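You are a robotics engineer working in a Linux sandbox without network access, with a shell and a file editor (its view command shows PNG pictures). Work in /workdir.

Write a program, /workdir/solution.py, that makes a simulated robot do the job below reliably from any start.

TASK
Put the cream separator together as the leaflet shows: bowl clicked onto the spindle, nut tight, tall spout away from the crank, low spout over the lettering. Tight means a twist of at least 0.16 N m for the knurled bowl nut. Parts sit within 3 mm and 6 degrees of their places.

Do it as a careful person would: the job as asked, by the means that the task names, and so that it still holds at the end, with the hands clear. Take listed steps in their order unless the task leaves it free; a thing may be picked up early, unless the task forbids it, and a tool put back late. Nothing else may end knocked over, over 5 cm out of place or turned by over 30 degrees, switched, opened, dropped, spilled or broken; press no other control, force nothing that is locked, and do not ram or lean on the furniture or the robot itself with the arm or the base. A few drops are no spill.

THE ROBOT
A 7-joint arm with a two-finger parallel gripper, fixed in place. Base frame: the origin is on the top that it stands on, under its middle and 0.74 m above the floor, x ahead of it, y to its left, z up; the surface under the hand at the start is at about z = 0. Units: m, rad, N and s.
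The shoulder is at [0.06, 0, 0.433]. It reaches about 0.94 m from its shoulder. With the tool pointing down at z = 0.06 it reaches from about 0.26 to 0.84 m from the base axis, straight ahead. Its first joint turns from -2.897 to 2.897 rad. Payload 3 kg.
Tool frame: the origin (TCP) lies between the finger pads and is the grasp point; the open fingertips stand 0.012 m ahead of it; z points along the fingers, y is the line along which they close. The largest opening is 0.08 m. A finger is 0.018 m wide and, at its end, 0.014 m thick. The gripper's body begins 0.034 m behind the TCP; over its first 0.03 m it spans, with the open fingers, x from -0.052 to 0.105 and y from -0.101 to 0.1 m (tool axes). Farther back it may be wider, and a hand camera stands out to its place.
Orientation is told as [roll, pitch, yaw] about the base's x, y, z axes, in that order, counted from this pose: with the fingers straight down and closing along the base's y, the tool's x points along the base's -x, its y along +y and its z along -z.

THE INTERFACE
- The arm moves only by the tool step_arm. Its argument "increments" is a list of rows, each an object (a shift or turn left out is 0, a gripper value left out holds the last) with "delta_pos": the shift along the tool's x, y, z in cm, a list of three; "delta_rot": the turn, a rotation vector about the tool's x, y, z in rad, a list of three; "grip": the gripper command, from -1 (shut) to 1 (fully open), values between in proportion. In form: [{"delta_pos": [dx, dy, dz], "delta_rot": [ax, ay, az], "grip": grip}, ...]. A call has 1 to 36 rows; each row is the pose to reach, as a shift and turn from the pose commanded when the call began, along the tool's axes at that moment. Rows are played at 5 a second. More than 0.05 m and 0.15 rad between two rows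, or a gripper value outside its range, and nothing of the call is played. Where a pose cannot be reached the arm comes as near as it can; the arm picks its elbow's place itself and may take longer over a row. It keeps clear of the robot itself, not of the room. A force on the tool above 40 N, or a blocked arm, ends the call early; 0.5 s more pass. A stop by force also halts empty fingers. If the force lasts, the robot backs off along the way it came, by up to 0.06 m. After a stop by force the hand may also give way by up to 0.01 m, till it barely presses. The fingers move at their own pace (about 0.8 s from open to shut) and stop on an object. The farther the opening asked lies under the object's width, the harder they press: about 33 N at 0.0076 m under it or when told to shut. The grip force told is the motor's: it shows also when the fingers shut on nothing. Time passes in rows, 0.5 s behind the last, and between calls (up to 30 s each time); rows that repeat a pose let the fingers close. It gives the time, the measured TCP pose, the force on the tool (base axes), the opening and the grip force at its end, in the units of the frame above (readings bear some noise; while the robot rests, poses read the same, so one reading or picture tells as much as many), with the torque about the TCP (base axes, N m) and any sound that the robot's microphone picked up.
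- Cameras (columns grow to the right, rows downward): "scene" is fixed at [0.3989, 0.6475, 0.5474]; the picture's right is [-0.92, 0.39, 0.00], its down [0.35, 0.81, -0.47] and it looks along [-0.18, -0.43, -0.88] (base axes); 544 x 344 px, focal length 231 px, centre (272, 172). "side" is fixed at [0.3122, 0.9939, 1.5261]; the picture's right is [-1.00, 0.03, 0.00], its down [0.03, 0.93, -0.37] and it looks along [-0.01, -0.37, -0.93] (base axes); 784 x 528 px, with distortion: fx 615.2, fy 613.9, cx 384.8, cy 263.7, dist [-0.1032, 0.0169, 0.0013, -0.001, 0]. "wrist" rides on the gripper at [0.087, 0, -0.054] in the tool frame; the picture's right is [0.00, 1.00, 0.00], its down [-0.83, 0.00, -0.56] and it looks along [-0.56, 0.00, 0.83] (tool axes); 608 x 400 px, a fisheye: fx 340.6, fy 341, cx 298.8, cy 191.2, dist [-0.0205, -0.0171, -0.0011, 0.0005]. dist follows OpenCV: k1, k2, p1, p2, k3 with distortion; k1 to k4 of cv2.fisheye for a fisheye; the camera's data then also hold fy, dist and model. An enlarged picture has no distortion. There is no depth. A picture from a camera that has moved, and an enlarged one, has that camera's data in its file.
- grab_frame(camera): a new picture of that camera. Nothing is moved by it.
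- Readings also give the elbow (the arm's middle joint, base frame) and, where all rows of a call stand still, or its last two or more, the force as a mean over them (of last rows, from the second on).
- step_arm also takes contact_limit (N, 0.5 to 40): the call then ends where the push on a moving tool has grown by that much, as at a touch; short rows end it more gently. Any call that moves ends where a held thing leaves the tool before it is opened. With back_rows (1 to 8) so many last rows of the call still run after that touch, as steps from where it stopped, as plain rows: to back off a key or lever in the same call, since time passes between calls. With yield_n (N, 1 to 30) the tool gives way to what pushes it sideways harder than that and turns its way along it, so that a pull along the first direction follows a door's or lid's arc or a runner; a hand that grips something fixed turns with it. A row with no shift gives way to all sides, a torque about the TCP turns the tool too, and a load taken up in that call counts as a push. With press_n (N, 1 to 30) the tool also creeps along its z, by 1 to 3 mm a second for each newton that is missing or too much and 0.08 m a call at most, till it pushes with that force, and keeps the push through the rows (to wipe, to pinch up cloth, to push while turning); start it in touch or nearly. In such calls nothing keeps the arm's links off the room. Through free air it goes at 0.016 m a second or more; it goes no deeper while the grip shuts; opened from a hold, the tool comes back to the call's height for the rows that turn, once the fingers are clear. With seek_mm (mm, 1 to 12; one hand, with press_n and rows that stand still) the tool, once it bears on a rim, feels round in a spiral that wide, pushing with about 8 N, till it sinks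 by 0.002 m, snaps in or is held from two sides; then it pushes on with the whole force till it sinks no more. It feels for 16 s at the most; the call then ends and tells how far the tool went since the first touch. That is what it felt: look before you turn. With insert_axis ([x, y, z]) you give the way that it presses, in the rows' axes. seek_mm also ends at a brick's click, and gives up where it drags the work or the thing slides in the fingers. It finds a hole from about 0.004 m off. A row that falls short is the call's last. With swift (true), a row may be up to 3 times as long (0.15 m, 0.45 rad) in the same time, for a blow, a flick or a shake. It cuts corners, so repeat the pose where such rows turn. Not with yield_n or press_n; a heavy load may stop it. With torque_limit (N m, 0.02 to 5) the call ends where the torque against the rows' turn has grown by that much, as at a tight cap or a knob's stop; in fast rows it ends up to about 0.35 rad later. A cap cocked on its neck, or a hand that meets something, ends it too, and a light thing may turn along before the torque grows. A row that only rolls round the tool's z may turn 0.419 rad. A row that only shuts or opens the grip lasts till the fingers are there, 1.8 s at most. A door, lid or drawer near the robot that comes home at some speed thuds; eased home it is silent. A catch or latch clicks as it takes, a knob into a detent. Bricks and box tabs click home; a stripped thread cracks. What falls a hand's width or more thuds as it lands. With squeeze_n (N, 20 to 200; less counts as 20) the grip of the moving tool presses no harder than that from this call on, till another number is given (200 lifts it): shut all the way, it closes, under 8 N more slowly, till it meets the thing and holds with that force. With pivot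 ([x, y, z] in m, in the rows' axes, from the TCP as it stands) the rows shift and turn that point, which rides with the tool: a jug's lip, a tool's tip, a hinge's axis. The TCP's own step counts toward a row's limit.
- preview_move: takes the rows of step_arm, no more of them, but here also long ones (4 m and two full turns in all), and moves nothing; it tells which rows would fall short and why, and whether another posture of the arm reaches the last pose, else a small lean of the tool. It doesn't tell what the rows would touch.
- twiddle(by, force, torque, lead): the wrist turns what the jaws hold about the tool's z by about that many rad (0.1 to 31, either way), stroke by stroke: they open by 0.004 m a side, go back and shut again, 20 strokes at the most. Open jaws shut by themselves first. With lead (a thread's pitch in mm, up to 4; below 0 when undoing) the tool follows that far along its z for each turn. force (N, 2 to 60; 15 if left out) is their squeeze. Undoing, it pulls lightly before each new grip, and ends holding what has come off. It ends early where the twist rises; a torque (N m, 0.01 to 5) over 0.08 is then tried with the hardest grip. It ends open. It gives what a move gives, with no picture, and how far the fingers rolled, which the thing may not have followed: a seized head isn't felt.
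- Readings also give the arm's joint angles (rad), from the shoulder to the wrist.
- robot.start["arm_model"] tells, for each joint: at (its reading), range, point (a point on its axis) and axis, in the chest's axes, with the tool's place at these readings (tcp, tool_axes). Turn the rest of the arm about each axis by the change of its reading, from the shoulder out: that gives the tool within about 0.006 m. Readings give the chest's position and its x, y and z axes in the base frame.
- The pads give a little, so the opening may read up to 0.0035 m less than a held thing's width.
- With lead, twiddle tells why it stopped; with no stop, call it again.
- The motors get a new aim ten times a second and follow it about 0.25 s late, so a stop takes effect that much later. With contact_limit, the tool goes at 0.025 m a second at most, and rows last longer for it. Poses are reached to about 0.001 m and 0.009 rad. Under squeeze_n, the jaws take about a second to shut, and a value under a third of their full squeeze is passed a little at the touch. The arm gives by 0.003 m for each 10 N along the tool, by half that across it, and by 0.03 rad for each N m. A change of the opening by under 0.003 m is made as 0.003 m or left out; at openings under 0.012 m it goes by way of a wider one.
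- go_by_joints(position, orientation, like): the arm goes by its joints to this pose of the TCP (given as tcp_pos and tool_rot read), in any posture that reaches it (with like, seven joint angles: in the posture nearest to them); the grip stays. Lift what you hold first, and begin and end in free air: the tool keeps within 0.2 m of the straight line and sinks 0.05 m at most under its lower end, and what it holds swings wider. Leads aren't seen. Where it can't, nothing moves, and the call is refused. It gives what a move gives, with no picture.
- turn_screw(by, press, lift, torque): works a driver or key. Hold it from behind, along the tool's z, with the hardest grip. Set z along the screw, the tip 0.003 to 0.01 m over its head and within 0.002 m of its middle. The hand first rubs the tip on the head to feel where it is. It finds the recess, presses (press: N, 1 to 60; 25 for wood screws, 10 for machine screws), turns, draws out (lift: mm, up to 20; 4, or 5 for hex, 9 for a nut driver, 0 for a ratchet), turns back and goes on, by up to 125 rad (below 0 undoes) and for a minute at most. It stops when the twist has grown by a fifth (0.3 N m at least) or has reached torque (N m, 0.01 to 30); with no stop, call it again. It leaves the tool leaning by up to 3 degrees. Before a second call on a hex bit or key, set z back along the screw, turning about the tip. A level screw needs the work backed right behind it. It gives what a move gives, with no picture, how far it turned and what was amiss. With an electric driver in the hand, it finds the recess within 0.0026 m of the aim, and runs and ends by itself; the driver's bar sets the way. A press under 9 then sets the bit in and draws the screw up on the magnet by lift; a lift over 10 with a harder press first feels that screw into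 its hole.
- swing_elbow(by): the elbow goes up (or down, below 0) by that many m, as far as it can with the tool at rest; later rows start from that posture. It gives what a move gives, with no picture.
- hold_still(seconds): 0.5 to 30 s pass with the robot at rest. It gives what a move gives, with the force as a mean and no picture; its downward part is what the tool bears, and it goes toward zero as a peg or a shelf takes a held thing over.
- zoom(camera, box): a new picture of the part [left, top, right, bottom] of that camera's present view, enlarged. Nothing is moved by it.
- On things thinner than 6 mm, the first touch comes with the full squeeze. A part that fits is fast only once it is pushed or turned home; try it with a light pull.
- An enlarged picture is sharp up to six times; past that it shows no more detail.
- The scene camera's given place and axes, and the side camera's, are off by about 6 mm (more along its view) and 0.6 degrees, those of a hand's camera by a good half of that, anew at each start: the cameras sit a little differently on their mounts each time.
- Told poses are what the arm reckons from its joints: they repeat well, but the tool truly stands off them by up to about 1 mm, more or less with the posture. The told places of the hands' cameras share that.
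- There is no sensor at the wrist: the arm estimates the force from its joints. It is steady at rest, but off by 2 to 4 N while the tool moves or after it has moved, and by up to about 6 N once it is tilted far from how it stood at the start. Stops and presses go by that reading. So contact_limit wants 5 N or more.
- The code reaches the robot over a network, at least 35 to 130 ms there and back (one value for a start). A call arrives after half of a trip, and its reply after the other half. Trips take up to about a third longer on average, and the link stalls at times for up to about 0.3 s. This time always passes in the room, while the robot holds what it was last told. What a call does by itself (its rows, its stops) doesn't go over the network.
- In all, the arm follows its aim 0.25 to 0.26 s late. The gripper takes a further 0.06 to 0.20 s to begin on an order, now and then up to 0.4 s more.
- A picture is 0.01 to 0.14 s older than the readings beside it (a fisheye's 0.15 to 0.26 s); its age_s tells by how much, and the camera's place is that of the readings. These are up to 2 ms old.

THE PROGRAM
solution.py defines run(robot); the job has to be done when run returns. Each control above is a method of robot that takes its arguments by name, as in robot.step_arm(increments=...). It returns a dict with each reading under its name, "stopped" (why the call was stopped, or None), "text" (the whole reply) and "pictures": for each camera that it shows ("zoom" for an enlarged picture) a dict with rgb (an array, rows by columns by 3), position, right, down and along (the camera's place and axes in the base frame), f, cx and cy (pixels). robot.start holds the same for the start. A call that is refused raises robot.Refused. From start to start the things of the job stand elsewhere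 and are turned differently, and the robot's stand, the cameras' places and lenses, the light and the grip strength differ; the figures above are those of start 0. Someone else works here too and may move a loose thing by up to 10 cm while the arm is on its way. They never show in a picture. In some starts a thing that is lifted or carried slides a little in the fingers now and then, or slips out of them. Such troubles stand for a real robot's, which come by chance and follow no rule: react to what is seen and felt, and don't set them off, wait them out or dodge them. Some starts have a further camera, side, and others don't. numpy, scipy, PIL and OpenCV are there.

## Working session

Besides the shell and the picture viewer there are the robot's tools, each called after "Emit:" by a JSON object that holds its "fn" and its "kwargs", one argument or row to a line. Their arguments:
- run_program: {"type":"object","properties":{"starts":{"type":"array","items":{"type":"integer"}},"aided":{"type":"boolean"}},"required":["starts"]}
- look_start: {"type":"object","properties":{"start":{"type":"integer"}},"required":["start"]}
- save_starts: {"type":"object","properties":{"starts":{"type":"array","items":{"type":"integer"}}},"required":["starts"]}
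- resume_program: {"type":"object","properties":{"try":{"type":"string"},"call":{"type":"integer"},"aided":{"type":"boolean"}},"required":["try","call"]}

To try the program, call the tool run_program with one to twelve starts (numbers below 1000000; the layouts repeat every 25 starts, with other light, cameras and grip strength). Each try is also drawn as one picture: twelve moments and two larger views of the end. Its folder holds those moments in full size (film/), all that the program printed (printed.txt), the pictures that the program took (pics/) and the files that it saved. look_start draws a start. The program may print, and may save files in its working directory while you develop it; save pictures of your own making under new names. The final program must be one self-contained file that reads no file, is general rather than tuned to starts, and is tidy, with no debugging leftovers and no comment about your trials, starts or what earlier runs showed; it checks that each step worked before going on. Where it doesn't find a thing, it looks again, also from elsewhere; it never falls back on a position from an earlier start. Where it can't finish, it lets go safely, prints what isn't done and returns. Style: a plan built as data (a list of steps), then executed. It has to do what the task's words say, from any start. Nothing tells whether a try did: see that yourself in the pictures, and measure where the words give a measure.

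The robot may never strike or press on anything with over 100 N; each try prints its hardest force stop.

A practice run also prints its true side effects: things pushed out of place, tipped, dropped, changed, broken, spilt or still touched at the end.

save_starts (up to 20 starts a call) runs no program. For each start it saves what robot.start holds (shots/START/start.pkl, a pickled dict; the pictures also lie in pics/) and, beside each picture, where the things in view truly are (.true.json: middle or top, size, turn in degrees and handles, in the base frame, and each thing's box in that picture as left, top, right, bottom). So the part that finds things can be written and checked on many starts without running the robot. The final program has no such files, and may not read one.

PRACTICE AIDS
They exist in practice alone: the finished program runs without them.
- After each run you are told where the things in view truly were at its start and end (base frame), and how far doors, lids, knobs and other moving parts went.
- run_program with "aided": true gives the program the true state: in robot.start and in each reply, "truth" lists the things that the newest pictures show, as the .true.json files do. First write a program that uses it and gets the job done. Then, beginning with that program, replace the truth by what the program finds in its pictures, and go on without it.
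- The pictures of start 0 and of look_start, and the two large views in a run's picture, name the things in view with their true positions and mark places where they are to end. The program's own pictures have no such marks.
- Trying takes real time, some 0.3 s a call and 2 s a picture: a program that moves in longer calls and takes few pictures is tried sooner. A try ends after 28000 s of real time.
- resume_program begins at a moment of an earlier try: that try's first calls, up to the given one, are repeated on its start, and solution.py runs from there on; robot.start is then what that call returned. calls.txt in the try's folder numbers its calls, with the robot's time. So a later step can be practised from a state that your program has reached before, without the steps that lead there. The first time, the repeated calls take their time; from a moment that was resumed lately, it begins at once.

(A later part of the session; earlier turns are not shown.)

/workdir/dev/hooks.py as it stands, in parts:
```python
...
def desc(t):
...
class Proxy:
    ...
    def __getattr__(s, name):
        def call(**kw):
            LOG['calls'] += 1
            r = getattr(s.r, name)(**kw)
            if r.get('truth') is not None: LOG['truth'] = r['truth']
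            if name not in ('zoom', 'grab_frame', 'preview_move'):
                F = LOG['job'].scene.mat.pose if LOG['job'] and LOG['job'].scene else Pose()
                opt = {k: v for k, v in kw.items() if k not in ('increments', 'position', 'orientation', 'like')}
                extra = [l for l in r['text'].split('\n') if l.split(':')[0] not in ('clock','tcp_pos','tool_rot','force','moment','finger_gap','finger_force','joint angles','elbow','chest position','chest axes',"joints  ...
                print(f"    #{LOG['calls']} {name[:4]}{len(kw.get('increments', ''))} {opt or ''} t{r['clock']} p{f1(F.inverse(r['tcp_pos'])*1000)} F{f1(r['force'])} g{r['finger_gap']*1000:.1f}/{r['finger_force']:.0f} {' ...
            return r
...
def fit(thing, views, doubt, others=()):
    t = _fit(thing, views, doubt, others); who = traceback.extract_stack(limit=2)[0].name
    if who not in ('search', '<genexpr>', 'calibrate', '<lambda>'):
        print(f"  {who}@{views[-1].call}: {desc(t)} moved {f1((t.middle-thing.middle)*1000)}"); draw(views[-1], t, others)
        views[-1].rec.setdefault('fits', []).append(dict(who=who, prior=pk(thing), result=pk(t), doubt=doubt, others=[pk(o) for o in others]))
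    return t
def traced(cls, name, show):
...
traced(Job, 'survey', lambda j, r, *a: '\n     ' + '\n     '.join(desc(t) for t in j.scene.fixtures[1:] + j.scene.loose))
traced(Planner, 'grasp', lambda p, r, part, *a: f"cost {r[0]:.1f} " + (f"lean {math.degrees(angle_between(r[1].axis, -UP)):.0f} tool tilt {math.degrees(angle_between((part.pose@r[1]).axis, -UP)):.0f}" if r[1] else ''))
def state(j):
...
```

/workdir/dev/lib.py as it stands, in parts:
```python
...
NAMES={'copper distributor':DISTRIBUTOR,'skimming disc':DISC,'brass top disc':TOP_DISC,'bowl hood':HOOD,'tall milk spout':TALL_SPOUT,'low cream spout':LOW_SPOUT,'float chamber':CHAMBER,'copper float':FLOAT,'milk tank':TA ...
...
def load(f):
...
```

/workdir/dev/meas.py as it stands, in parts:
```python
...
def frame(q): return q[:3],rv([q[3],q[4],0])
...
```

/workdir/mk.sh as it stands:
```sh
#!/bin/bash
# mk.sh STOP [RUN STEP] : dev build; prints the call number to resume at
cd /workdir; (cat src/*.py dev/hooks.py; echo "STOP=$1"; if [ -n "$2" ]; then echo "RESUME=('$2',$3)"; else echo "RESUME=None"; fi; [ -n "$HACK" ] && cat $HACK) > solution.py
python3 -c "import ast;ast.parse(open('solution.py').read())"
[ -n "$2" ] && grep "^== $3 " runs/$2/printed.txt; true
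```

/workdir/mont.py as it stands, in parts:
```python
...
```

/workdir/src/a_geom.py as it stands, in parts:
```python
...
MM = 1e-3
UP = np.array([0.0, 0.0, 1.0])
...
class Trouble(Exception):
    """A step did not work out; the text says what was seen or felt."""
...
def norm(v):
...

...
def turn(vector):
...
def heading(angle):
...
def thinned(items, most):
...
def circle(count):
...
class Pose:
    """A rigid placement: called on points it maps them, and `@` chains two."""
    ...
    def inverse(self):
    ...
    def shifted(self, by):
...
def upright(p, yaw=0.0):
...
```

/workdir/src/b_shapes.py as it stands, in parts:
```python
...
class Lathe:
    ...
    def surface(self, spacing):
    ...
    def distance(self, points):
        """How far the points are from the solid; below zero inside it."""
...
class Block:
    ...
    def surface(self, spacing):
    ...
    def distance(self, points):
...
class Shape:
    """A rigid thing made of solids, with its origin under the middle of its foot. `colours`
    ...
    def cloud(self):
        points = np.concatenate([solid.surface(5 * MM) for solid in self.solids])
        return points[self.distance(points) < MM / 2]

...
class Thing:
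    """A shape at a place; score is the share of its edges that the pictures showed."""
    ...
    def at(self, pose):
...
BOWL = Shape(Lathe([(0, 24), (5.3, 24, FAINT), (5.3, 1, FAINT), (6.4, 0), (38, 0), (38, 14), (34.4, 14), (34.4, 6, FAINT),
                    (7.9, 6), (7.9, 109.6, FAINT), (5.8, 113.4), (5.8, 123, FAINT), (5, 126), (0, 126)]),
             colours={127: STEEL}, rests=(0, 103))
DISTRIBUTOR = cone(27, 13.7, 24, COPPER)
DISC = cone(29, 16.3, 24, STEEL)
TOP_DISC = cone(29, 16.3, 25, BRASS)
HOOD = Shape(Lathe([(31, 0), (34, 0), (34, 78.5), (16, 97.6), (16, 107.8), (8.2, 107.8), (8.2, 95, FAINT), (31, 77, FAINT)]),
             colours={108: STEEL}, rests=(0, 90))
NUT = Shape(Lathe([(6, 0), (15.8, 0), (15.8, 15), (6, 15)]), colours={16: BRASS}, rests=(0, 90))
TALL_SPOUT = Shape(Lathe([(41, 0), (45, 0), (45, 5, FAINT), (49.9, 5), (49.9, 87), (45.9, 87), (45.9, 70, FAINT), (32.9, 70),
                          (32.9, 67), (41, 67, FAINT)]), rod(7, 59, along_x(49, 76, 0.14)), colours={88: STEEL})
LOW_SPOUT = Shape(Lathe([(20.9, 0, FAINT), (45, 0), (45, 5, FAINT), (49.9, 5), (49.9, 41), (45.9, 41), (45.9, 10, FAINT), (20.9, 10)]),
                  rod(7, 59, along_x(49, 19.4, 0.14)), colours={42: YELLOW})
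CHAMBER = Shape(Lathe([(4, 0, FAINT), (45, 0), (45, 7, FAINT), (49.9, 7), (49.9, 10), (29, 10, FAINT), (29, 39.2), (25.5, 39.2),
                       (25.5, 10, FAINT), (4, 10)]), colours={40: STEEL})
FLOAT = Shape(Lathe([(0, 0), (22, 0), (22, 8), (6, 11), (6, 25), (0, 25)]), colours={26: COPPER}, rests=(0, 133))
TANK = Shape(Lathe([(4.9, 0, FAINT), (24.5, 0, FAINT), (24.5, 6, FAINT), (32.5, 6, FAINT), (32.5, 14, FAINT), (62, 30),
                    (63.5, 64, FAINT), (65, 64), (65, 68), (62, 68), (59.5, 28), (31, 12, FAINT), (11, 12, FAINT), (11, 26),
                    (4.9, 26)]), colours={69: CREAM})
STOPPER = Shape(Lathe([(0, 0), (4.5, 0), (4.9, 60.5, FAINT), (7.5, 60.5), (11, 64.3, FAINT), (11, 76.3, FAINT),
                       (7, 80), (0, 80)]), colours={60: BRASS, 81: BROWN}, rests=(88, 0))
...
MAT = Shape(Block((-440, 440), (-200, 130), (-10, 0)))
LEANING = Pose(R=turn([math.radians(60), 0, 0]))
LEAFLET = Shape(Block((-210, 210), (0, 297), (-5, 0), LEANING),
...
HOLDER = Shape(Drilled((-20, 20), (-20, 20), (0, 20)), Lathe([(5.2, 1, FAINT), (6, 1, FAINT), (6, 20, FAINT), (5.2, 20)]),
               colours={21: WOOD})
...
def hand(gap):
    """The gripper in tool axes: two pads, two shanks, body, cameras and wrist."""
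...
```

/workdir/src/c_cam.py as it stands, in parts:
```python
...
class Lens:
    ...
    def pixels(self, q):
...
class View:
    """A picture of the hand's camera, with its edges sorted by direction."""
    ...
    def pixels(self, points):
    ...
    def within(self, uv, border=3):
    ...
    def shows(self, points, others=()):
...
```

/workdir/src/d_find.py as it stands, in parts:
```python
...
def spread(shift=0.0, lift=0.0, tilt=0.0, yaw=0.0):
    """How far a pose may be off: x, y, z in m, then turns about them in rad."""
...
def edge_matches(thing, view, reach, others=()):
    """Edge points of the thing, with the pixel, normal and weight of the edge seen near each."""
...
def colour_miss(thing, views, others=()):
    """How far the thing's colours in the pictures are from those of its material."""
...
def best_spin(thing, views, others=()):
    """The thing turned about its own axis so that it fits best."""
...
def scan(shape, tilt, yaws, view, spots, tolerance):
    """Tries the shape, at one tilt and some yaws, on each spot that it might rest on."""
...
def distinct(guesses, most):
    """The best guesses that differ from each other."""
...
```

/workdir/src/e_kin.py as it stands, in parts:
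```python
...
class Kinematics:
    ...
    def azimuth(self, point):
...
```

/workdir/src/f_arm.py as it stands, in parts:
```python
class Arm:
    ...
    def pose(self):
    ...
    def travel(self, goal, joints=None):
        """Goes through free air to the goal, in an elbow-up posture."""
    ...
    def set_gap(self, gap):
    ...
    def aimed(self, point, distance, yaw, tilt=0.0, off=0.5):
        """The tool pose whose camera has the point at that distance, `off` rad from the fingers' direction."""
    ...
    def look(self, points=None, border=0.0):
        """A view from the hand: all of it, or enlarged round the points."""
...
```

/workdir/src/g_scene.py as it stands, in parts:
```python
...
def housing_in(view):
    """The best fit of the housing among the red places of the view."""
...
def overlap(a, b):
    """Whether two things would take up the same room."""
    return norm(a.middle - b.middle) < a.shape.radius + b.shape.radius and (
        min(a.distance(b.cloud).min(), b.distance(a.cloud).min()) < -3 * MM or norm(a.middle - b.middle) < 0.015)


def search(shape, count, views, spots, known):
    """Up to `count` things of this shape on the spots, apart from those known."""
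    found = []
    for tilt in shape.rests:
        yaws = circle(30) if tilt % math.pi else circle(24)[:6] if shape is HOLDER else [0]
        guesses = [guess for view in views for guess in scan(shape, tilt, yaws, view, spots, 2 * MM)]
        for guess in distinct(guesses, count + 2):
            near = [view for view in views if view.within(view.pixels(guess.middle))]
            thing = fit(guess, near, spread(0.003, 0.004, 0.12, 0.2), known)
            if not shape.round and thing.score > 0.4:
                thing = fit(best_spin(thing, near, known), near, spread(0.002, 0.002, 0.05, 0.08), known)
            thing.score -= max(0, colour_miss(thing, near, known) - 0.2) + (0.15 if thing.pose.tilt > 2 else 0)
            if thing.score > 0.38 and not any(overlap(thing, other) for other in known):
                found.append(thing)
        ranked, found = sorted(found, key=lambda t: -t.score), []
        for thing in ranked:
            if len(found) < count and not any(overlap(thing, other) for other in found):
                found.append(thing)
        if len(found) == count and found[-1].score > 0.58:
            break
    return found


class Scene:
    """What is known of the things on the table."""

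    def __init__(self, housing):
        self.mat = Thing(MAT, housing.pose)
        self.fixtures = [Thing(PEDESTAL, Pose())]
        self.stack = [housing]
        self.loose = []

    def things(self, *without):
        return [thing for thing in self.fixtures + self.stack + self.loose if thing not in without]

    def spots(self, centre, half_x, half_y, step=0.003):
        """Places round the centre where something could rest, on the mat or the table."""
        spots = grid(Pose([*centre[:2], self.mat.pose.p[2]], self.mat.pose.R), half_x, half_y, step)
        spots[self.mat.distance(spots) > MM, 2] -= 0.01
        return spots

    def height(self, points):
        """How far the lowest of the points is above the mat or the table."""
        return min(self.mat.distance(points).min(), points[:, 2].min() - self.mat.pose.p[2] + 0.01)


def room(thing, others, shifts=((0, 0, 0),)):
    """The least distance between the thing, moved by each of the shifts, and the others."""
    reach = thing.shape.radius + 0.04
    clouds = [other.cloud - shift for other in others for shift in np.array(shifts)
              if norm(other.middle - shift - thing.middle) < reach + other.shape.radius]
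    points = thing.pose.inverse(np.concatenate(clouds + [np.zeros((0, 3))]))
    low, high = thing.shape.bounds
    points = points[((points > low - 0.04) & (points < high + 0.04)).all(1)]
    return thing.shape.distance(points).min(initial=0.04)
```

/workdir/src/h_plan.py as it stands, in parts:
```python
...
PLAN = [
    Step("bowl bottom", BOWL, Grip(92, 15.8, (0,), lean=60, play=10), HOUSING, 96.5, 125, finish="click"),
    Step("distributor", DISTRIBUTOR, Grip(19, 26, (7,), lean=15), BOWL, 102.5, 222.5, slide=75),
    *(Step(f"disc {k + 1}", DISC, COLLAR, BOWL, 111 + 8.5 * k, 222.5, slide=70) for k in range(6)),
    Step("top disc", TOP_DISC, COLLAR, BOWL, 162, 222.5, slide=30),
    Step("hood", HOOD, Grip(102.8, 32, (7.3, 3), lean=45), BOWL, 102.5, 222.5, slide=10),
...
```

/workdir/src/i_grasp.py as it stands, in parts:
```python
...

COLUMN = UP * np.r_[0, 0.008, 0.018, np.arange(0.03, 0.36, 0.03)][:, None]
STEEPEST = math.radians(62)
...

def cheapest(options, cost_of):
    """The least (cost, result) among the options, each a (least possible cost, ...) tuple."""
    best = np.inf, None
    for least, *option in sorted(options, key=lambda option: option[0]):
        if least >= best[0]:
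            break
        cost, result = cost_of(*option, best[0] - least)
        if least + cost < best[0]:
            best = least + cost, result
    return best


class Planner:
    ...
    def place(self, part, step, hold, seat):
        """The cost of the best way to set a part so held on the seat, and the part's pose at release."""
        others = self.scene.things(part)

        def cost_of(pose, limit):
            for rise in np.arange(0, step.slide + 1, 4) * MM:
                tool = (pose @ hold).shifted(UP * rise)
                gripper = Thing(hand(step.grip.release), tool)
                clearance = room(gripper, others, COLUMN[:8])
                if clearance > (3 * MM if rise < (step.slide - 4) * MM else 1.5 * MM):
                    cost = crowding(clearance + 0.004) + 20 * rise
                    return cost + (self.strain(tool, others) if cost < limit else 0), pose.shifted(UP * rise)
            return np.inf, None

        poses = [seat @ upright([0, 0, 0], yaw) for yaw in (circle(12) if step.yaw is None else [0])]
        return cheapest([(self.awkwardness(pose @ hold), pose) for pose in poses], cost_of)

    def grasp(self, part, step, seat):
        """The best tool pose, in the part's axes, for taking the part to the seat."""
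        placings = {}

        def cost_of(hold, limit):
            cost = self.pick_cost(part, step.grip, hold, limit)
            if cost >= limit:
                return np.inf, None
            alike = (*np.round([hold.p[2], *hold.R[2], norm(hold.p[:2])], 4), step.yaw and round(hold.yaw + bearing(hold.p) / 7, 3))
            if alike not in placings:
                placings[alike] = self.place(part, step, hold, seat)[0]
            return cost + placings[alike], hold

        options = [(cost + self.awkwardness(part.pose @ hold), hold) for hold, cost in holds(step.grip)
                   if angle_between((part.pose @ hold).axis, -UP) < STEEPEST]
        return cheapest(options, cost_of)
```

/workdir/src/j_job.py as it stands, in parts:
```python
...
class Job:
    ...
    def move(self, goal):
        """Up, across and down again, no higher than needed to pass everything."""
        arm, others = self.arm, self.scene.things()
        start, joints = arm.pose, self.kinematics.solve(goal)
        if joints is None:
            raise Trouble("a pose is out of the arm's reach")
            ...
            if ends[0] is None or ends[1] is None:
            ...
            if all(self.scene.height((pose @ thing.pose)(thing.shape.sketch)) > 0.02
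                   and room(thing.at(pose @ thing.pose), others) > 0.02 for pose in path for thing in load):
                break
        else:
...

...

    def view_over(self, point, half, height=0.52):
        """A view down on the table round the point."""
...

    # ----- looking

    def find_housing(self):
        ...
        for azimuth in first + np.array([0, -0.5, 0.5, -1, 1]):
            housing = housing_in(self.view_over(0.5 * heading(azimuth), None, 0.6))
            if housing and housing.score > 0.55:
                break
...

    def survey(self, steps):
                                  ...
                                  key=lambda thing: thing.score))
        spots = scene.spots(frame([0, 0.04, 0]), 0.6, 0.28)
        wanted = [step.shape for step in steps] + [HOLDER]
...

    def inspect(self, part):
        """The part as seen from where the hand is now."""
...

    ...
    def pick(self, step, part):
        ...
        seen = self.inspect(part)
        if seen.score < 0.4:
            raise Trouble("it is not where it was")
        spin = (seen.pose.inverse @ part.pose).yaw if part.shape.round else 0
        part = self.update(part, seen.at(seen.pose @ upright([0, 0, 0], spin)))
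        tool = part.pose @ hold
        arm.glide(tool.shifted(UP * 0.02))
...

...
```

```bash
cd /workdir; sed -i 's/math.radians(60), 0, 0/math.radians(57.7), 0, 0/' src/b_shapes.py; ./mk.sh 3
```

```text
(no output)
```

Emit:
{"fn": "run_program", "kwargs": {
  "starts": [4],
  "aided": true
}}

```text
start 4: the program ran to its end; ended at 178 s after 88 calls; force stops 0; side effects: none; picture: runs/010_start4/film.png
truly, at the start (base frame, m): copper distributor middle [0.22, -0.643, 0.022], turned -106.0 degrees; skimming disc middle [0.343, -0.501, 0.022], turned -44.0 degrees; skimming disc middle [0.41, -0.417, 0.022], turned 45.0 degrees; skimming disc middle [0.518, -0.376, 0.022], turned -50.0 degrees; skimming disc middle [0.577, -0.256, 0.022], turned 62.0 degrees; skimming disc middle [0.377, -0.056, 0.022], turned 13.0 degrees; skimming disc middle [0.664, -0.21, 0.022], turned -177.0 degrees; brass top disc middle [0.283, -0.544, 0.023], turned 45.0 degrees; bowl hood middle [0.238, -0.244, 0.064], turned 145.0 degrees; tall milk spout middle [0.102, -0.391, 0.054], turned -145.0 degrees; low cream spout middle [0.208, -0.476, 0.031], turned -135.0 degrees; float chamber middle [0.535, -0.083, 0.03], turned 127.0 degrees; copper float middle [0.83, -0.047, 0.023], turned -50.0 degrees; milk tank middle [0.677, 0.04, 0.044], turned 76.0 degrees; tank stopper middle [0.484, -0.004, 0.05], turned 45.0 degrees; bowl bottom middle [0.311, -0.361, 0.073], turned 45.0 degrees
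truly, at the end (base frame, m): copper distributor middle [0.399, -0.216, 0.124], turned -80.0 degrees; skimming disc middle [0.343, -0.501, 0.022], turned -44.0 degrees; skimming disc middle [0.399, -0.216, 0.134], turned 67.0 degrees; skimming disc middle [0.518, -0.376, 0.022], turned -50.0 degrees; skimming disc middle [0.577, -0.256, 0.022], turned 62.0 degrees; skimming disc middle [0.377, -0.056, 0.022], turned 13.0 degrees; skimming disc middle [0.664, -0.21, 0.022], turned -177.0 degrees; brass top disc middle [0.283, -0.544, 0.023], turned 45.0 degrees; bowl hood middle [0.238, -0.244, 0.064], turned 145.0 degrees; tall milk spout middle [0.102, -0.392, 0.054], turned -145.0 degrees; low cream spout middle [0.208, -0.476, 0.031], turned -135.0 degrees; float chamber middle [0.535, -0.083, 0.03], turned 127.0 degrees; copper float middle [0.83, -0.047, 0.023], turned -50.0 degrees; milk tank middle [0.677, 0.04, 0.044], turned 76.0 degrees; tank stopper middle [0.484, -0.004, 0.05], turned 45.0 degrees; bowl bottom middle [0.399, -0.216, 0.169], turned 41.0 degrees
    #62 step6  t133.4 p[1.3 0.3 278.7] F[1.9 0.4 -0.9] g24.8/41 
    #63 step1  t134.2 p[0.6 1.2 276.6] F[2.4 1.6 -0.4] g24.8/41 
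    #64 step1  t134.9 p[0.8 0.9 256.3] F[0.3 2.7 -0.8] g24.8/41 
  in_hand@65: DISTRIBUTOR [0.1 1.0 229.6] tilt 0.2 yaw -88 s0.86 err [0.0 -0.7 -0.7] true tilt 0 moved [-0.0 -0.0 -0.5]
    #66 step1  t136.0 p[0.9 1.0 257.4] F[1.0 2.5 -1.3] g24.8/41 
    #67 step2 {'contact_limit': 6} t139.2 p[1.4 1.4 193.4] F[1.1 1.0 -0.1] g24.8/41 
    #68 step1  t140.1 p[0.7 2.1 193.3] F[1.2 0.7 0.1] g31.7/0 mean force: [1.7, 0.82, -0.08]
    #69 step2  t141.1 p[0.7 1.9 243.3] F[1.5 2.2 -1.0] g31.7/0 
    #70 step1  t142.2 p[0.7 1.9 243.1] F[1.3 2.3 -1.0] g69.6/0 mean force: [1.27, 2.28, -1.07]
  place@71: DISTRIBUTOR [0.6 0.8 101.5] tilt 0.1 yaw -93 s0.85 err [0.5 -0.5 -0.8] true tilt 0 moved [0.5 0.1 -1.0]
== 2 disc 1 after call 71 real 251s
  grasp (12.0s): cost 3.7 lean 0 tool tilt 2
    #72 step1  t155.7 p[0.7 1.9 243.0] F[1.2 2.4 -1.3] g41.6/0 mean force: [1.28, 2.36, -1.11]
    #73 step12  t158.7 p[-136.8 -149.9 73.0] F[0.5 0.2 0.9] g41.6/0 
  inspect@74: DISC [-133.0 -151.3 1.2] tilt 0.2 yaw -111 s0.89 err [1.3 -1.6 0.8] true tilt 0 moved [4.1 0.7 -3.0]
    #75 step1  t159.8 p[-132.2 -150.5 50.3] F[1.9 1.2 1.0] g41.6/0 
    #76 step1 {'contact_limit': 8} t161.2 p[-133.6 -151.4 29.9] F[1.1 2.8 2.0] g41.6/0 
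    #77 step1  t162.2 p[-133.3 -151.1 30.0] F[1.2 2.1 0.9] g24.8/42 mean force: [1.17, 2.16, 1.57]
    #78 step1  t163.1 p[-132.9 -150.9 70.2] F[2.9 1.7 -0.3] g24.8/42 
  in_hand@79: DISC [-134.6 -150.6 40.5] tilt 0.4 yaw -113 s0.86 err [-0.4 -0.2 -0.8] true tilt 0 moved [-1.9 -1.5 -0.9]
    #80 step11  t169.3 p[0.9 0.7 280.5] F[1.1 1.2 -1.1] g24.8/42 
    #81 step1  t170.3 p[1.9 0.8 260.1] F[1.8 2.1 0.9] g24.8/42 
  in_hand@82: DISC [0.4 1.0 230.5] tilt 0.3 yaw -87 s0.82 err [0.1 -0.5 -0.9] true tilt 0 moved [-0.3 0.5 0.0]
    #83 step1  t171.4 p[1.9 1.0 260.1] F[1.7 1.5 0.4] g24.8/41 
    #84 step2 {'contact_limit': 6} t174.6 p[2.0 0.9 192.7] F[3.1 2.8 -0.1] g24.8/41 
    #85 step1  t175.6 p[1.3 1.7 192.6] F[-0.5 1.9 0.2] g31.7/0 mean force: [0.22, 2.13, 0.26]
    #86 step2  t176.5 p[1.5 1.1 243.1] F[0.8 3.5 -1.4] g31.7/0 
    #87 step1  t177.7 p[1.5 1.1 242.9] F[0.6 3.7 -1.2] g69.6/0 mean force: [0.58, 3.45, -1.23]
  place@88: DISC [0.6 0.9 111.7] tilt 0.1 yaw -90 s0.83 err [0.4 -0.4 -0.6] true tilt 0 moved [0.5 0.1 0.7]
== 3 disc 2 after call 88 real 324s




























































done real 324s
```

```bash
cd /workdir; sed -i "s/print('\\\\n' \* 60 + f/print('-' * 2600 + f/" dev/hooks.py; grep -n "2600" dev/hooks.py | cut -c1-80; grep -v "go_b" runs/010_start4/printed.txt | head -62 | cut -c1-220
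```

```text
94:        print('-' * 2600 + f"done real {time.time()-LOG['t0']:.0f}s")
    #1 step1  t0.8 p[470.7 -116.7 291.1] F[-0.1 0.0 0.0] g79.9/0 mean force: [0.01, 0.02, 0.0]
  find_housing (33.3s): [ 0.4   -0.218  0.01 ] 0.780 corr [2.4 -0.1 0.8] [8.7 -8.5 9.5]
  survey (61.6s): 
     LEAFLET [424.4 212.0 -12.1] tilt 0.5 yaw 3 s0.71
     TANK [377.9 -16.8 -9.7] tilt 2.3 yaw -41 s0.75 err [3.5 -2.6 -10.1] true tilt 0
     CHAMBER [188.6 -2.1 -3.9] tilt 0.7 yaw -45 s0.86 err [0.1 -3.3 -4.7] true tilt 0
     LOW_SPOUT [-291.1 -49.5 -0.7] tilt 0.4 yaw 180 s0.78 err [-1.3 -1.6 -1.4] true tilt 0
     TALL_SPOUT [-307.5 80.6 -1.2] tilt 0.5 yaw 170 s0.76 err [-1.5 -1.6 -1.9] true tilt 0
     DISC [-136.2 -148.6 4.2] tilt 1.5 yaw -42 s0.84 err [-2.7 -2.3 3.8] true tilt 0
     DISC [94.5 128.5 1.2] tilt 0.8 yaw -49 s0.84 err [-0.7 -3.6 0.8] true tilt 0
     DISC [94.8 -153.8 0.3] tilt 1.0 yaw -40 s0.84 err [-1.7 -4.4 -0.0] true tilt 0
     DISC [188.9 -182.7 0.6] tilt 1.2 yaw -45 s0.82 err [-1.6 -4.5 0.3] true tilt 0
     DISC [-31.6 -196.1 2.3] tilt 1.4 yaw -42 s0.82 err [-3.1 -3.5 1.9] true tilt 0
     DISC [-243.2 -161.5 2.1] tilt 2.7 yaw -45 s0.79 err [-3.0 -2.9 1.7] true tilt 0
     TOP_DISC [-315.9 -150.2 -0.5] tilt 0.7 yaw -46 s0.72 err [-2.5 -2.6 -1.4] true tilt 0
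     DISTRIBUTOR [-429.9 -175.2 0.7] tilt 0.7 yaw -47 s0.79 err [-2.9 -1.5 0.3] true tilt 0
     FLOAT [426.5 -189.6 -8.8] tilt 0.8 yaw -51 s0.62 err [6.1 -5.5 -9.6] true tilt 0
     HOLDER [209.3 90.8 -4.5] tilt 2.7 yaw -89 s0.68
     HOOD [-136.6 93.7 3.9] tilt 0.7 yaw -51 s0.70 err [-0.9 -2.5 3.4] true tilt 0
     BOWL [-166.2 -40.5 -1.6] tilt 0.5 yaw -52 s0.69 err [-1.3 -1.6 -1.9] true tilt 0
     NUT [251.7 120.2 -5.0] tilt 1.7 yaw -45 s0.78
== 0 bowl bottom after call 31 real 95s
  grasp (1.8s): cost 2.5 lean 30 tool tilt 30
    #32 step1  t74.2 p[-458.4 -0.9 436.3] F[-0.2 2.3 -1.1] g36.0/0 mean force: [-0.12, 2.29, -1.02]
    #33 step18  t78.4 p[-186.0 -45.5 181.5] F[-1.8 0.4 -1.9] g36.0/0 
    #34 step2  t79.4 p[-166.0 -38.9 169.9] F[0.2 -0.1 -1.7] g36.0/0 
  inspect@35: BOWL [-164.7 -40.7 -0.0] tilt 0.2 yaw 61 s0.84 err [0.0 -1.0 -0.4] true tilt 0 moved [1.3 0.6 1.6]
    #36 step2  t80.7 p[-163.8 -40.4 112.0] F[0.2 1.1 -1.2] g36.0/0 
    #37 step1 {'contact_limit': 8} t82.1 p[-164.4 -40.0 92.0] F[-0.5 0.7 -0.4] g36.0/0 
    #38 step1  t83.2 p[-164.3 -39.9 91.8] F[0.1 0.8 -0.5] g15.8/40 mean force: [-0.13, 0.83, -0.36]
    #39 step2  t84.2 p[-165.1 -39.0 131.6] F[1.0 0.5 -6.1] g15.8/42 
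  in_hand@40: BOWL [-165.2 -40.3 40.1] tilt 0.3 yaw 65 s0.74 err [0.2 -1.1 -0.2] true tilt 0 moved [0.4 -0.3 0.5]
    #41 step11  t87.5 p[1.3 0.5 244.2] F[-1.5 -1.2 -5.3] g15.8/41 
    #42 step1  t88.5 p[0.0 0.6 224.9] F[-0.3 -0.7 -4.6] g15.8/41 
  in_hand@43: BOWL [0.2 -0.4 133.7] tilt 0.3 yaw 59 s0.73 err [-0.3 -0.6 0.3] true tilt 0 moved [-0.1 0.3 0.2]
    #44 step1  t89.6 p[0.2 0.9 223.8] F[0.0 -0.8 -5.1] g15.8/41 
    #45 step2 {'contact_limit': 6} t91.9 p[0.0 0.9 188.9] F[-0.3 0.4 -4.1] g15.8/41 stopped in row 2: the force on the tool changed by as much as was asked; the commanded pose now lies on the row's line, as far along as 
    #46 step1 {'contact_limit': 30} t93.2 p[0.7 1.8 187.4] F[-3.1 4.3 -1.3] g15.8/41 heard: snap stopped in row 1: the force on the tool changed by as much as was asked; the commanded pose now lies on the row's line, as 
    #47 step1  t94.6 p[0.7 1.7 187.6] F[0.0 -0.4 -1.8] g21.8/0 mean force: [0.14, 0.0, -2.3]
    #48 step2  t95.5 p[0.4 0.4 237.6] F[1.0 -0.8 -3.2] g21.8/0 
    #49 step1  t96.7 p[0.4 0.4 237.3] F[0.9 -0.8 -3.4] g70.3/0 mean force: [0.9, -0.83, -3.39]
  place@50: BOWL [-0.1 0.7 96.1] tilt 0.2 yaw 62 s0.79 err [0.0 -0.8 -0.3] true tilt 0 moved [-0.6 0.7 -0.4]
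== 1 distributor after call 50 real 168s
  grasp (13.5s): cost 3.4 lean 0 tool tilt 1
    #51 step1  t111.6 p[0.4 0.4 237.3] F[0.9 -0.9 -3.4] g42.2/0 mean force: [0.92, -0.85, -3.36]
    #52 step18  t116.0 p[-430.8 -175.0 281.0] F[0.1 1.8 -0.6] g42.2/0 
    #53 step6  t117.7 p[-431.0 -176.2 71.0] F[0.0 2.2 0.0] g42.2/0 
    #54 step1  t118.5 p[-430.3 -175.0 69.9] F[0.0 1.7 -0.5] g42.2/0 
  inspect@55: DISTRIBUTOR [-427.3 -177.2 0.3] tilt 0.1 yaw -117 s0.90 err [0.3 -0.9 -0.0] true tilt 0 moved [3.2 0.6 -0.4]
    #56 step1  t119.6 p[-427.4 -177.3 46.8] F[-0.1 1.2 0.7] g42.2/0 
    #57 step1 {'contact_limit': 8} t121.0 p[-427.2 -177.3 25.8] F[0.5 1.7 -0.4] g42.2/0 
    #58 step1  t122.1 p[-426.8 -177.1 26.2] F[0.2 2.4 0.3] g24.8/41 mean force: [0.27, 2.1, 0.73]
    #59 step1  t123.0 p[-427.7 -177.4 65.3] F[0.6 2.0 -1.7] g24.8/41 
  in_hand@60: DISTRIBUTOR [-428.2 -177.0 39.2] tilt 0.0 yaw -118 s0.87 err [0.5 -0.4 -0.2] true tilt 0 moved [-0.4 -0.1 -0.7]
    #61 step18  t131.5 p[-63.8 -84.1 257.9] F[-0.3 1.1 -0.8] g24.8/41 
    #62 step6  t133.4 p[1.3 0.3 278.7] F[1.9 0.4 -0.9] g24.8/41 
    #63 step1  t134.2 p[0.6 1.2 276.6] F[2.4 1.6 -0.4] g24.8/41 
    #64 step1  t134.9 p[0.8 0.9 256.3] F[0.3 2.7 -0.8] g24.8/41 
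  in_hand@65: DISTRIBUTOR [0.1 1.0 229.6] tilt 0.2 yaw -88 s0.86 err [0.0 -0.7 -0.7] true tilt 0 moved [-0.0 -0.0 -0.5]
    #66 step1  t136.0 p[0.9 1.0 257.4] F[1.0 2.5 -1.3] g24.8/41 
    #67 step2 {'contact_limit': 6} t139.2 p[1.4 1.4 193.4] F[1.1 1.0 -0.1] g24.8/41 
    #68 step1  t140.1 p[0.7 2.1 193.3] F[1.2 0.7 0.1] g31.7/0 mean force: [1.7, 0.82, -0.08]
```

```bash
cd /workdir; python3 - <<'E'
s=open('src/g_scene.py').read()
a=s.index('def room(')
s=s[:a]+'''def room(thing, others, rises=(0,), ample=0.025):
    """The least distance between the thing, raised by each of the rises, and the others."""
    sketch = thing.pose(thing.shape.sketch)
    low, high = sketch.min(0) - ample, sketch.max(0) + ample
    clouds = [other.cloud for other in others if norm((other.middle - thing.middle)[:2]) < thing.shape.radius + other.shape.radius + ample]
    points = np.concatenate(clouds + [np.zeros((0, 3))])
    points = points[((points > low) & (points < high + UP * max(rises))).all(1)]
    points = thing.pose.inverse(np.concatenate([points[points[:, 2] > low[2] + rise] - UP * rise for rise in rises]))
    low, high = thing.shape.bounds
    return thing.shape.distance(points[((points > low - ample) & (points < high + ample)).all(1)]).min(initial=ample)
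'''
open('src/g_scene.py','w').write(s)
s=open('src/b_shapes.py').read()
s=s.replace("solid.surface(5 * MM) for solid in self.solids])\n        return points[","solid.surface(5 * MM if self.radius < 0.12 else 9 * MM) for solid in self.solids])\n        return points[")
open('src/b_shapes.py','w').write(s)
s=open('src/i_grasp.py').read()
s=s.replace("COLUMN = UP * np.r_[0, 0.008, 0.018, np.arange(0.03, 0.36, 0.03)][:, None]","COLUMN = np.r_[0, 0.008, 0.018, np.arange(0.03, 0.36, 0.03)]")
s=s.replace('''        cost, result = cost_of(*option, best[0] - least)
        if least + cost < best[0]:
            best = least + cost, result
''','''        cost, result = cost_of(*option, best[0] - least)
        if least + cost < best[0]:
            best = least + cost, result
        if best[0] < least + good:
            break
''').replace("def cheapest(options, cost_of):","def cheapest(options, cost_of, good):")
s=s.replace("for pose in poses], cost_of)","for pose in poses], cost_of, 0.3)").replace("return cheapest(options, cost_of)","return cheapest(options, cost_of, 1.0 + 0.02 * step.slide)")
open('src/i_grasp.py','w').write(s)
s=open('src/j_job.py').read()
s=s.replace("room(thing.at(pose @ thing.pose), others) > 0.02","room(thing.at(pose @ thing.pose), others) > 0.018")
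open('src/j_job.py','w').write(s)
s=open('src/h_plan.py').read()
s=s.replace("111 + 8.5 * k","112.2 + 10 * k").replace("BOWL, 162, 222.5","BOWL, 172.2, 222.5")
open('src/h_plan.py','w').write(s)
s=open('dev/hooks.py').read()
s=s.replace("{' '.join(extra)}","{' '.join(extra).replace('the force on the tool changed by as much as was asked','touch').split('; the commanded pose now')[0]}").replace("if l.split(':')[0] not in ('clock',","if l.split(':')[0] not in ('mean force','mean moment','clock',")
open('dev/hooks.py','w').write(s)
E
./mk.sh 20 010_start4 3
```

```text
== 3 disc 2 after call 88 real 324s
```

Emit:
{"fn": "resume_program", "kwargs": {
  "try": "010_start4",
  "call": 88,
  "aided": true
}}

```text
start 4: the program ran to its end; ended at 277 s after 75 calls; force stops 0; side effects: none; picture: runs/011_start4/film.png
truly, at the start (base frame, m): copper distributor middle [0.22, -0.643, 0.022], turned -106.0 degrees; skimming disc middle [0.343, -0.501, 0.022], turned -44.0 degrees; skimming disc middle [0.41, -0.417, 0.022], turned 45.0 degrees; skimming disc middle [0.518, -0.376, 0.022], turned -50.0 degrees; skimming disc middle [0.577, -0.256, 0.022], turned 62.0 degrees; skimming disc middle [0.377, -0.056, 0.022], turned 13.0 degrees; skimming disc middle [0.664, -0.21, 0.022], turned -177.0 degrees; brass top disc middle [0.283, -0.544, 0.023], turned 45.0 degrees; bowl hood middle [0.238, -0.244, 0.064], turned 145.0 degrees; tall milk spout middle [0.102, -0.391, 0.054], turned -145.0 degrees; low cream spout middle [0.208, -0.476, 0.031], turned -135.0 degrees; float chamber middle [0.535, -0.083, 0.03], turned 127.0 degrees; copper float middle [0.83, -0.047, 0.023], turned -50.0 degrees; milk tank middle [0.677, 0.04, 0.044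], turned 76.0 degrees; tank stopper middle [0.484, -0.004, 0.05], turned 45.0 degrees; bowl bottom middle [0.311, -0.361, 0.073], turned 45.0 degrees
truly, at the end (base frame, m): copper distributor middle [0.399, -0.216, 0.124], turned -80.0 degrees; skimming disc middle [0.368, -0.426, 0.022], turned -40.0 degrees; skimming disc middle [0.399, -0.216, 0.134], turned 67.0 degrees; skimming disc middle [0.399, -0.216, 0.174], turned -28.0 degrees; skimming disc middle [0.399, -0.216, 0.154], turned 80.0 degrees; skimming disc middle [0.399, -0.216, 0.144], turned -23.0 degrees; skimming disc middle [0.399, -0.215, 0.164], turned 161.0 degrees; brass top disc middle [0.283, -0.544, 0.023], turned 45.0 degrees; bowl hood middle [0.238, -0.244, 0.064], turned 145.0 degrees; tall milk spout middle [0.102, -0.392, 0.054], turned -145.0 degrees; low cream spout middle [0.208, -0.476, 0.031], turned -135.0 degrees; float chamber middle [0.535, -0.083, 0.03], turned 127.0 degrees; copper float middle [0.83, -0.047, 0.023], turned -50.0 degrees; milk tank middle [0.677, 0.04, 0.044], turned 76.0 degrees; tank stopper middle [0.484, -0.004, 0.05], turned 45.0 degrees; bowl bottom middle [0.399, -0.216, 0.169], turned 41.0 degrees
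------------------------------------------------------------------------------------------------------------------------------------------------------------------------------------------------------------------------------------------------------------------------------------------------------------------------------------------------------------------------------------------------------------------------------------------------------------------------------------------------------------------------------------------------------------------------------------------------------------------------------------------------------------------------------------------------------------------------------------------------------------------------------------------------------------------------------------------------------------------------------------------------------------------------------------------------------------------------------------------------------------------------------------------------------------------------------------------------------------------------------------------------------------------------------------------------------------------------------------------------------------------------------------------------------------------------------------------------------------------------------------------------------------------------------------------------------------------------------------------------------------------------------------------------------------------------------------------------------------------------------------------------------------------------------------------------------------------------------------------------------------------------------------------------------------------------------------------------------------------------------------------------------------------------------------------------------------------------------------------------------------------------------------------------------------------------------------------------------------------------------------------------------------------------------------------------------------------------------------------------------------------------------------------------------------------------------------------------------------------------------------------------------------------------------------------------------------------------------------------------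-------------------------------------------------------------------------------------done real 466s
```

```bash
cd /workdir; grep -E "^==|grasp|place@|inspect" runs/011_start4/printed.txt | cut -c1-150; tail -n 16 runs/011_start4/printed.txt | head -15| cut -c1-200; head -3 runs/011_start4/calls.txt | cut -c1-200; tail -2 runs/011_start4/calls.txt | cut -c1-200
```

```text
== 3 disc 2 after call 88 real 250s
  grasp (1.1s): cost 3.0 lean 15 tool tilt 15
  inspect@91: DISC [97.8 130.6 1.1] tilt 0.1 yaw 101 s0.88 err [0.4 0.1 0.7] true tilt 0 moved [1.0 3.7 -0.1]
  place@105: DISC [0.7 1.0 121.6] tilt 0.2 yaw 57 s0.85 err [-0.6 -1.3 -0.7] true tilt 0 moved [0.5 0.3 -0.6]
== 4 disc 3 after call 105 real 306s
  grasp (0.4s): cost 2.5 lean 0 tool tilt 1
  inspect@108: DISC [99.4 -152.9 0.4] tilt 0.2 yaw -105 s0.88 err [0.7 -0.4 0.1] true tilt 0 moved [2.4 4.0 0.1]
  place@122: DISC [0.1 0.9 131.9] tilt 0.0 yaw -89 s0.87 err [0.1 -0.8 -0.5] true tilt 0 moved [0.1 -0.3 -0.3]
== 5 disc 4 after call 122 real 360s
  grasp (0.2s): cost 1.3 lean 0 tool tilt 1
  inspect@125: DISC [193.6 -181.6 0.9] tilt 0.2 yaw 35 s0.89 err [0.9 -0.6 0.5] true tilt 0 moved [2.5 3.9 0.3]
  place@140: DISC [0.3 1.4 142.0] tilt 0.1 yaw 32 s0.87 err [-0.2 -1.3 -0.3] true tilt 0 moved [-0.2 0.3 -0.2]
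== 6 disc 5 after call 140 real 405s
  grasp (0.2s): cost 2.1 lean 0 tool tilt 1
  inspect@143: DISC [-27.9 -196.3 0.0] tilt 0.1 yaw -142 s0.90 err [-0.3 -0.7 -0.3] true tilt 0 moved [2.8 2.8 -2.3]
  place@159: DISC [0.5 1.0 152.0] tilt 0.2 yaw -122 s0.87 err [0.3 -0.4 -0.3] true tilt 0 moved [0.3 0.2 -0.2]
== 7 disc 6 after call 159 real 452s
  grasp (0.1s): cost 0.9 lean 0 tool tilt 3
  inspect@163: DISC [-232.6 -177.2 -1.8] tilt 4.8 yaw -144 s0.07 err [-9.7 -80.1 -2.2] true tilt 0 moved [18.3 -2.3 -3.9]
    #162 step1  t277.1 p[-243.6 -162.4 72.2] F[0.4 1.4 -1.0] g42.2/0 
  inspect@163: DISC [-232.6 -177.2 -1.8] tilt 4.8 yaw -144 s0.07 err [-9.7 -80.1 -2.2] true tilt 0 moved [18.3 -2.3 -3.9]
Traceback (most recent call last):
  File "solution.py", line 1295, in run
    for step in PLAN[RESUME[1]:]: job.fit_part(step)
                                  ~~~~~~~~~~~~^^^^^^
  File "solution.py", line 1282, in _fit_part
    return _fp(self, step)
  File "solution.py", line 1199, in fit_part
    self.pick(step, part)
    ~~~~~~~~~^^^^^^^^^^^^
  File "solution.py", line 1154, in pick
    raise Trouble("it is not where it was")
<run_path>.Trouble: it is not where it was

1 0.8 s step_arm
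2 3.0 s go_by_joints
3 3.1 s grab_frame
162 277.1 s step_arm
163 277.2 s zoom
```

```bash
cd /workdir; cat >> dev/lib.py <<'E'
SH={k:v for k,v in list(globals().items()) if isinstance(v,Shape)}
up=lambda t: t and Thing(SH[t[0]],Pose(t[1],t[2]),t[3])
def rview(r,corr=None):
    pic=dict(r['pic'],rgb=cv2.imdecode(r['pic']['png'],1)); v=View(pic,corr or Pose(*r['corr']),Thing(Shape(*hand(r['gap']).solids[:6]),Pose(*r['tool']))); v.rgb=pic['rgb']; v.rec=r; return v
def runviews(run): return pickle.load(open(f'/workdir/runs/{run}/views.pkl','rb'))
def runstates(run): return pickle.load(open(f'/workdir/runs/{run}/states.pkl','rb'))
E
cat > tmp/t.py <<'E'
exec(open('dev/lib.py').read())
R=runviews('010_start4'); S=runstates('010_start4')[0]; corr=Pose(*S['corr']); H=up(S['stack'][0])
V=[rview(r,corr) for r in R[:14]]
truth=R[0]['truth'] ; truth={(t['name'],tuple(t['centre'])):t for r in R[:14] for t in r['truth']}.values()
T=[Thing(NAMES[x['name']],upright(np.array(x['centre'])-NAMES[x['name']].middle-UP*0.0003)) for x in truth if NAMES[x['name']] in (DISC,TOP_DISC,DISTRIBUTOR,CHAMBER)]
# per view: the camera pose that explains the true things (and the mat)
for k,v in enumerate(V):
    M=[]
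    for t in T+[H]:
        if not v.within(v.pixels(t.middle),10): continue
        a=fit(t,[v],spread(0.004,0.002,0.01,0.02))
        if a.score<0.6: continue
        p,uv,n,w=edge_matches(a,v,0.5*MM); M.append((t.pose(a.pose.inverse(p)),uv,n,w))
    if not M: continue
    p,uv,n,w=map(np.concatenate,zip(*M))
    def res(x,full=True):
        c=v.camera@Pose(x[:3]*full,turn(x[3:6])); return np.r_[((v.lens.pixels(c.inverse(p))-uv)*n).sum(1)*w,x[:3]*1e2]
    a=least_squares(res,np.zeros(6),x_scale=1e-3); b=least_squares(lambda x:res(x,False),np.zeros(6),x_scale=1e-3)
    print(k,len(M),'rms0 %.2f'%res(np.zeros(6)).std(),'full',a.x*1000,'%.2f'%a.fun.std(),' rot only',b.x[3:]*1000,'%.2f'%b.fun.std(),'f',v.lens.focal)
E
python3 tmp/t.py
```

```text
0 10 rms0 1.17 full [-1.924  2.869 -1.367  2.971  9.983 -4.516] 0.40  rot only [-1.671  6.463 -5.161] 0.41 f [340.6 341. ]
1 9 rms0 1.20 full [-3.377  5.267  1.093  8.01  12.569 -4.233] 0.41  rot only [-0.927  7.143 -4.092] 0.45 f [340.6 341. ]
2 2 rms0 1.83 full [ 2.288  3.208 -1.691  8.612 -5.586 -1.076] 0.44  rot only [ 1.596 -0.043 -0.172] 1.64 f [858.6 858.6]
3 3 rms0 2.22 full [ 1.376  3.486 -1.405 13.092 -4.816 -3.941] 0.44  rot only [ 3.738 -1.391 -6.128] 0.96 f [858. 858.]
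4 2 rms0 1.77 full [-2.028  2.765 -0.597  7.117  7.853 -1.451] 0.57  rot only [ 0.313  2.934 -2.876] 1.50 f [754.4 754.4]
5 1 rms0 0.82 full [-2.542  1.803 -0.882  2.295  4.919  2.85 ] 0.33  rot only [-0.807 -0.68   3.17 ] 0.62 f [1206.4 1206.4]
6 2 rms0 1.17 full [-1.583 -2.204 -0.67  -5.617  5.033  2.132] 0.43  rot only [0.627 1.25  6.303] 0.96 f [960.4 960.4]
7 2 rms0 1.69 full [-1.97  -2.604 -0.945 -6.936  7.191 -0.504] 0.52  rot only [-0.052  2.442  2.198] 1.37 f [859.7 859.7]
8 2 rms0 1.98 full [ 1.972 -1.681 -2.214 -8.684 -6.273 -6.787] 0.53  rot only [-2.455 -0.73  -8.903] 1.17 f [738.4 738.4]
9 4 rms0 1.13 full [ 2.038  3.04   1.279  4.728  4.226 -5.966] 0.34  rot only [-0.65   6.985 -5.847] 0.36 f [340.6 341. ]
10 1 rms0 1.16 full [-3.026  1.121 -2.115  0.259  8.668  4.944] 0.23  rot only [ 1.397  4.248 -1.441] 0.24 f [487.6 487.6]
11 6 rms0 2.17 full [-3.775  1.208 -1.663  0.834 15.907 -2.821] 0.44  rot only [-0.361  8.389 -5.791] 0.50 f [454.5 454.5]
12 8 rms0 2.20 full [-3.673  3.426  0.3    6.79  14.111 -1.962] 0.43  rot only [ 0.366  7.432 -1.914] 0.55 f [452.9 452.9]
13 7 rms0 1.56 full [-1.267  3.524  1.301  6.91   7.03  -5.556] 0.43  rot only [ 0.865  4.45  -3.761] 0.55 f [454.5 454.5]
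```

```bash
cd /workdir; python3 - <<'E'
s=open('src/g_scene.py').read()
a=s.index('def search('); b=s.index('class Scene:')
s=s[:a]+s[b:]
s=s.replace('''    def height(self, points):''','''    def grounded(self, thing, view):
        """The thing slid along the line of sight till it rests on the mat or the table."""
        ray = thing.middle - view.camera.p
        for _ in range(2):
            thing = thing.at(thing.pose.shifted(-ray / ray[2] * np.clip(self.height(thing.cloud), -0.01, 0.01)))
        return thing

    def search(self, shape, count, views, spots):
        """Up to `count` things of this shape on the spots, apart from those known."""
        known, fits, found = self.stack + self.loose, [], []
        for thing in known:
            if thing.shape is not HOLDER:
                spots = spots[norm((spots - thing.middle)[:, :2]) > 0.02]
        for tilt in shape.rests:
            yaws = circle(30) if tilt % math.pi else circle(24)[:6] if shape is HOLDER else [0]
            seen_in = {guess: view for view in views for guess in scan(shape, tilt, yaws, view, spots, 2 * MM)}
            for guess in distinct(seen_in, count + 3):
                view = [seen_in[guess]]
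                thing = fit(guess, view, spread(0.003, 0.003, 0.12, 0.2), known)
                if not shape.round and thing.score > 0.4:
                    thing = fit(best_spin(thing, view, known), view, spread(0.002, 0.002, 0.05, 0.08), known)
                thing.score -= max(0, colour_miss(thing, view, known) - 0.2) + (0.15 if thing.pose.tilt > 2 else 0)
                fits.append(self.grounded(thing, *view))
            found = []
            for thing in sorted(fits, key=lambda t: -t.score):
                if len(found) < count and thing.score > 0.4 and not any(overlap(thing, other) for other in known + found):
                    found.append(thing)
            if len(found) == count and found[-1].score > 0.6:
                break
        return found

    def take_stock(self, wanted, views, spots):
        """Forgets the loose things that are gone from their places, and looks for those that are missing."""
        for thing in list(self.loose):
            near = [view for view in views if view.shows(thinned(thing.cloud, 60), self.things(thing)).mean() > 0.8]
            if near and max(fit(thing, [view], spread(0.003, 0.002, 0.04, 0.04)).score for view in near) < 0.36:
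                self.loose.remove(thing)
        for shape in (TANK, CHAMBER, LOW_SPOUT, TALL_SPOUT, DISC, TOP_DISC, DISTRIBUTOR, FLOAT, HOLDER, HOOD, BOWL, NUT, STOPPER):
            count = wanted.count(shape) - len(self.loose_like(shape))
            if count > 0:
                self.loose += self.search(shape, count, views, spots)

    def loose_like(self, shape):
        return [thing for thing in self.loose if thing.shape is shape]

    def height(self, points):''')
s=s.replace("b.distance(a.cloud).min()) < -3 * MM or","b.distance(a.cloud).min()) < -6 * MM or")
open('src/g_scene.py','w').write(s)

s=open('src/j_job.py').read()
a=s.index('    def view_over('); b=s.index('    # ----- looking')
s=s[:a]+'''    def over(self, point, height):
        """The tool pose for looking down on the table round the point."""
        slant = math.atan2(max(0.03, norm(point[:2]) - 0.52), height)
        return self.arm.aimed(point, height / math.cos(slant), self.kinematics.azimuth(point), 0.47 - slant, 0.47)

    def view_over(self, point, half, height=0.52):
        self.move(self.over(point, height))
        return self.arm.look(point, half) if half else self.arm.look()

'''+s[b:]
s=s.replace("            housing = housing_in(self.view_over(0.5 * heading(azimuth), None, 0.6))\n","            arm.travel(self.over(0.5 * heading(azimuth), 0.6))\n            housing = housing_in(arm.look())\n")
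a=s.index('        spots = scene.spots(frame([0, 0.04, 0]), 0.6, 0.28)'); b=s.index('    def inspect(')
s=s[:a]+'''        scene.take_stock(self.wanted, views, scene.spots(frame([0, 0.04, 0]), 0.6, 0.28))

    @property
    def wanted(self):
        return [step.shape for step in PLAN[len(self.scene.stack) - 1:]] + [HOLDER]

    def look_round(self, point):
        self.arm.set_gap(0.08)
        self.scene.take_stock(self.wanted, [self.view_over(point * [1, 1, 0], 0.2, 0.46)], self.scene.spots(point, 0.16, 0.16))

'''+s[b:]
s=s.replace('''        if seen.score < 0.4:
            raise Trouble("it is not where it was")
''','''        if seen.score < 0.4:
            scene.loose.remove(part)
            self.look_round(part.middle)
            return self.pick(step, scene.loose_like(step.shape)[0])
''')
open('src/j_job.py','w').write(s)
s=open('dev/hooks.py').read()
s=s.replace("if who not in ('search',","if who not in ('search', 'take_stock',").replace("'-' * 2600","'-' * 2100")
s=s.replace("traced(Planner,","traced(Job, 'look_round', lambda j, r, *a: ' | '.join(desc(t) for t in j.scene.loose if norm((t.middle-a[0])[:2]) < 0.16))\ntraced(Planner,")
open('dev/hooks.py','w').write(s)
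E
./mk.sh 20 011_start4 7
```

```text
== 7 disc 6 after call 159 real 452s
```

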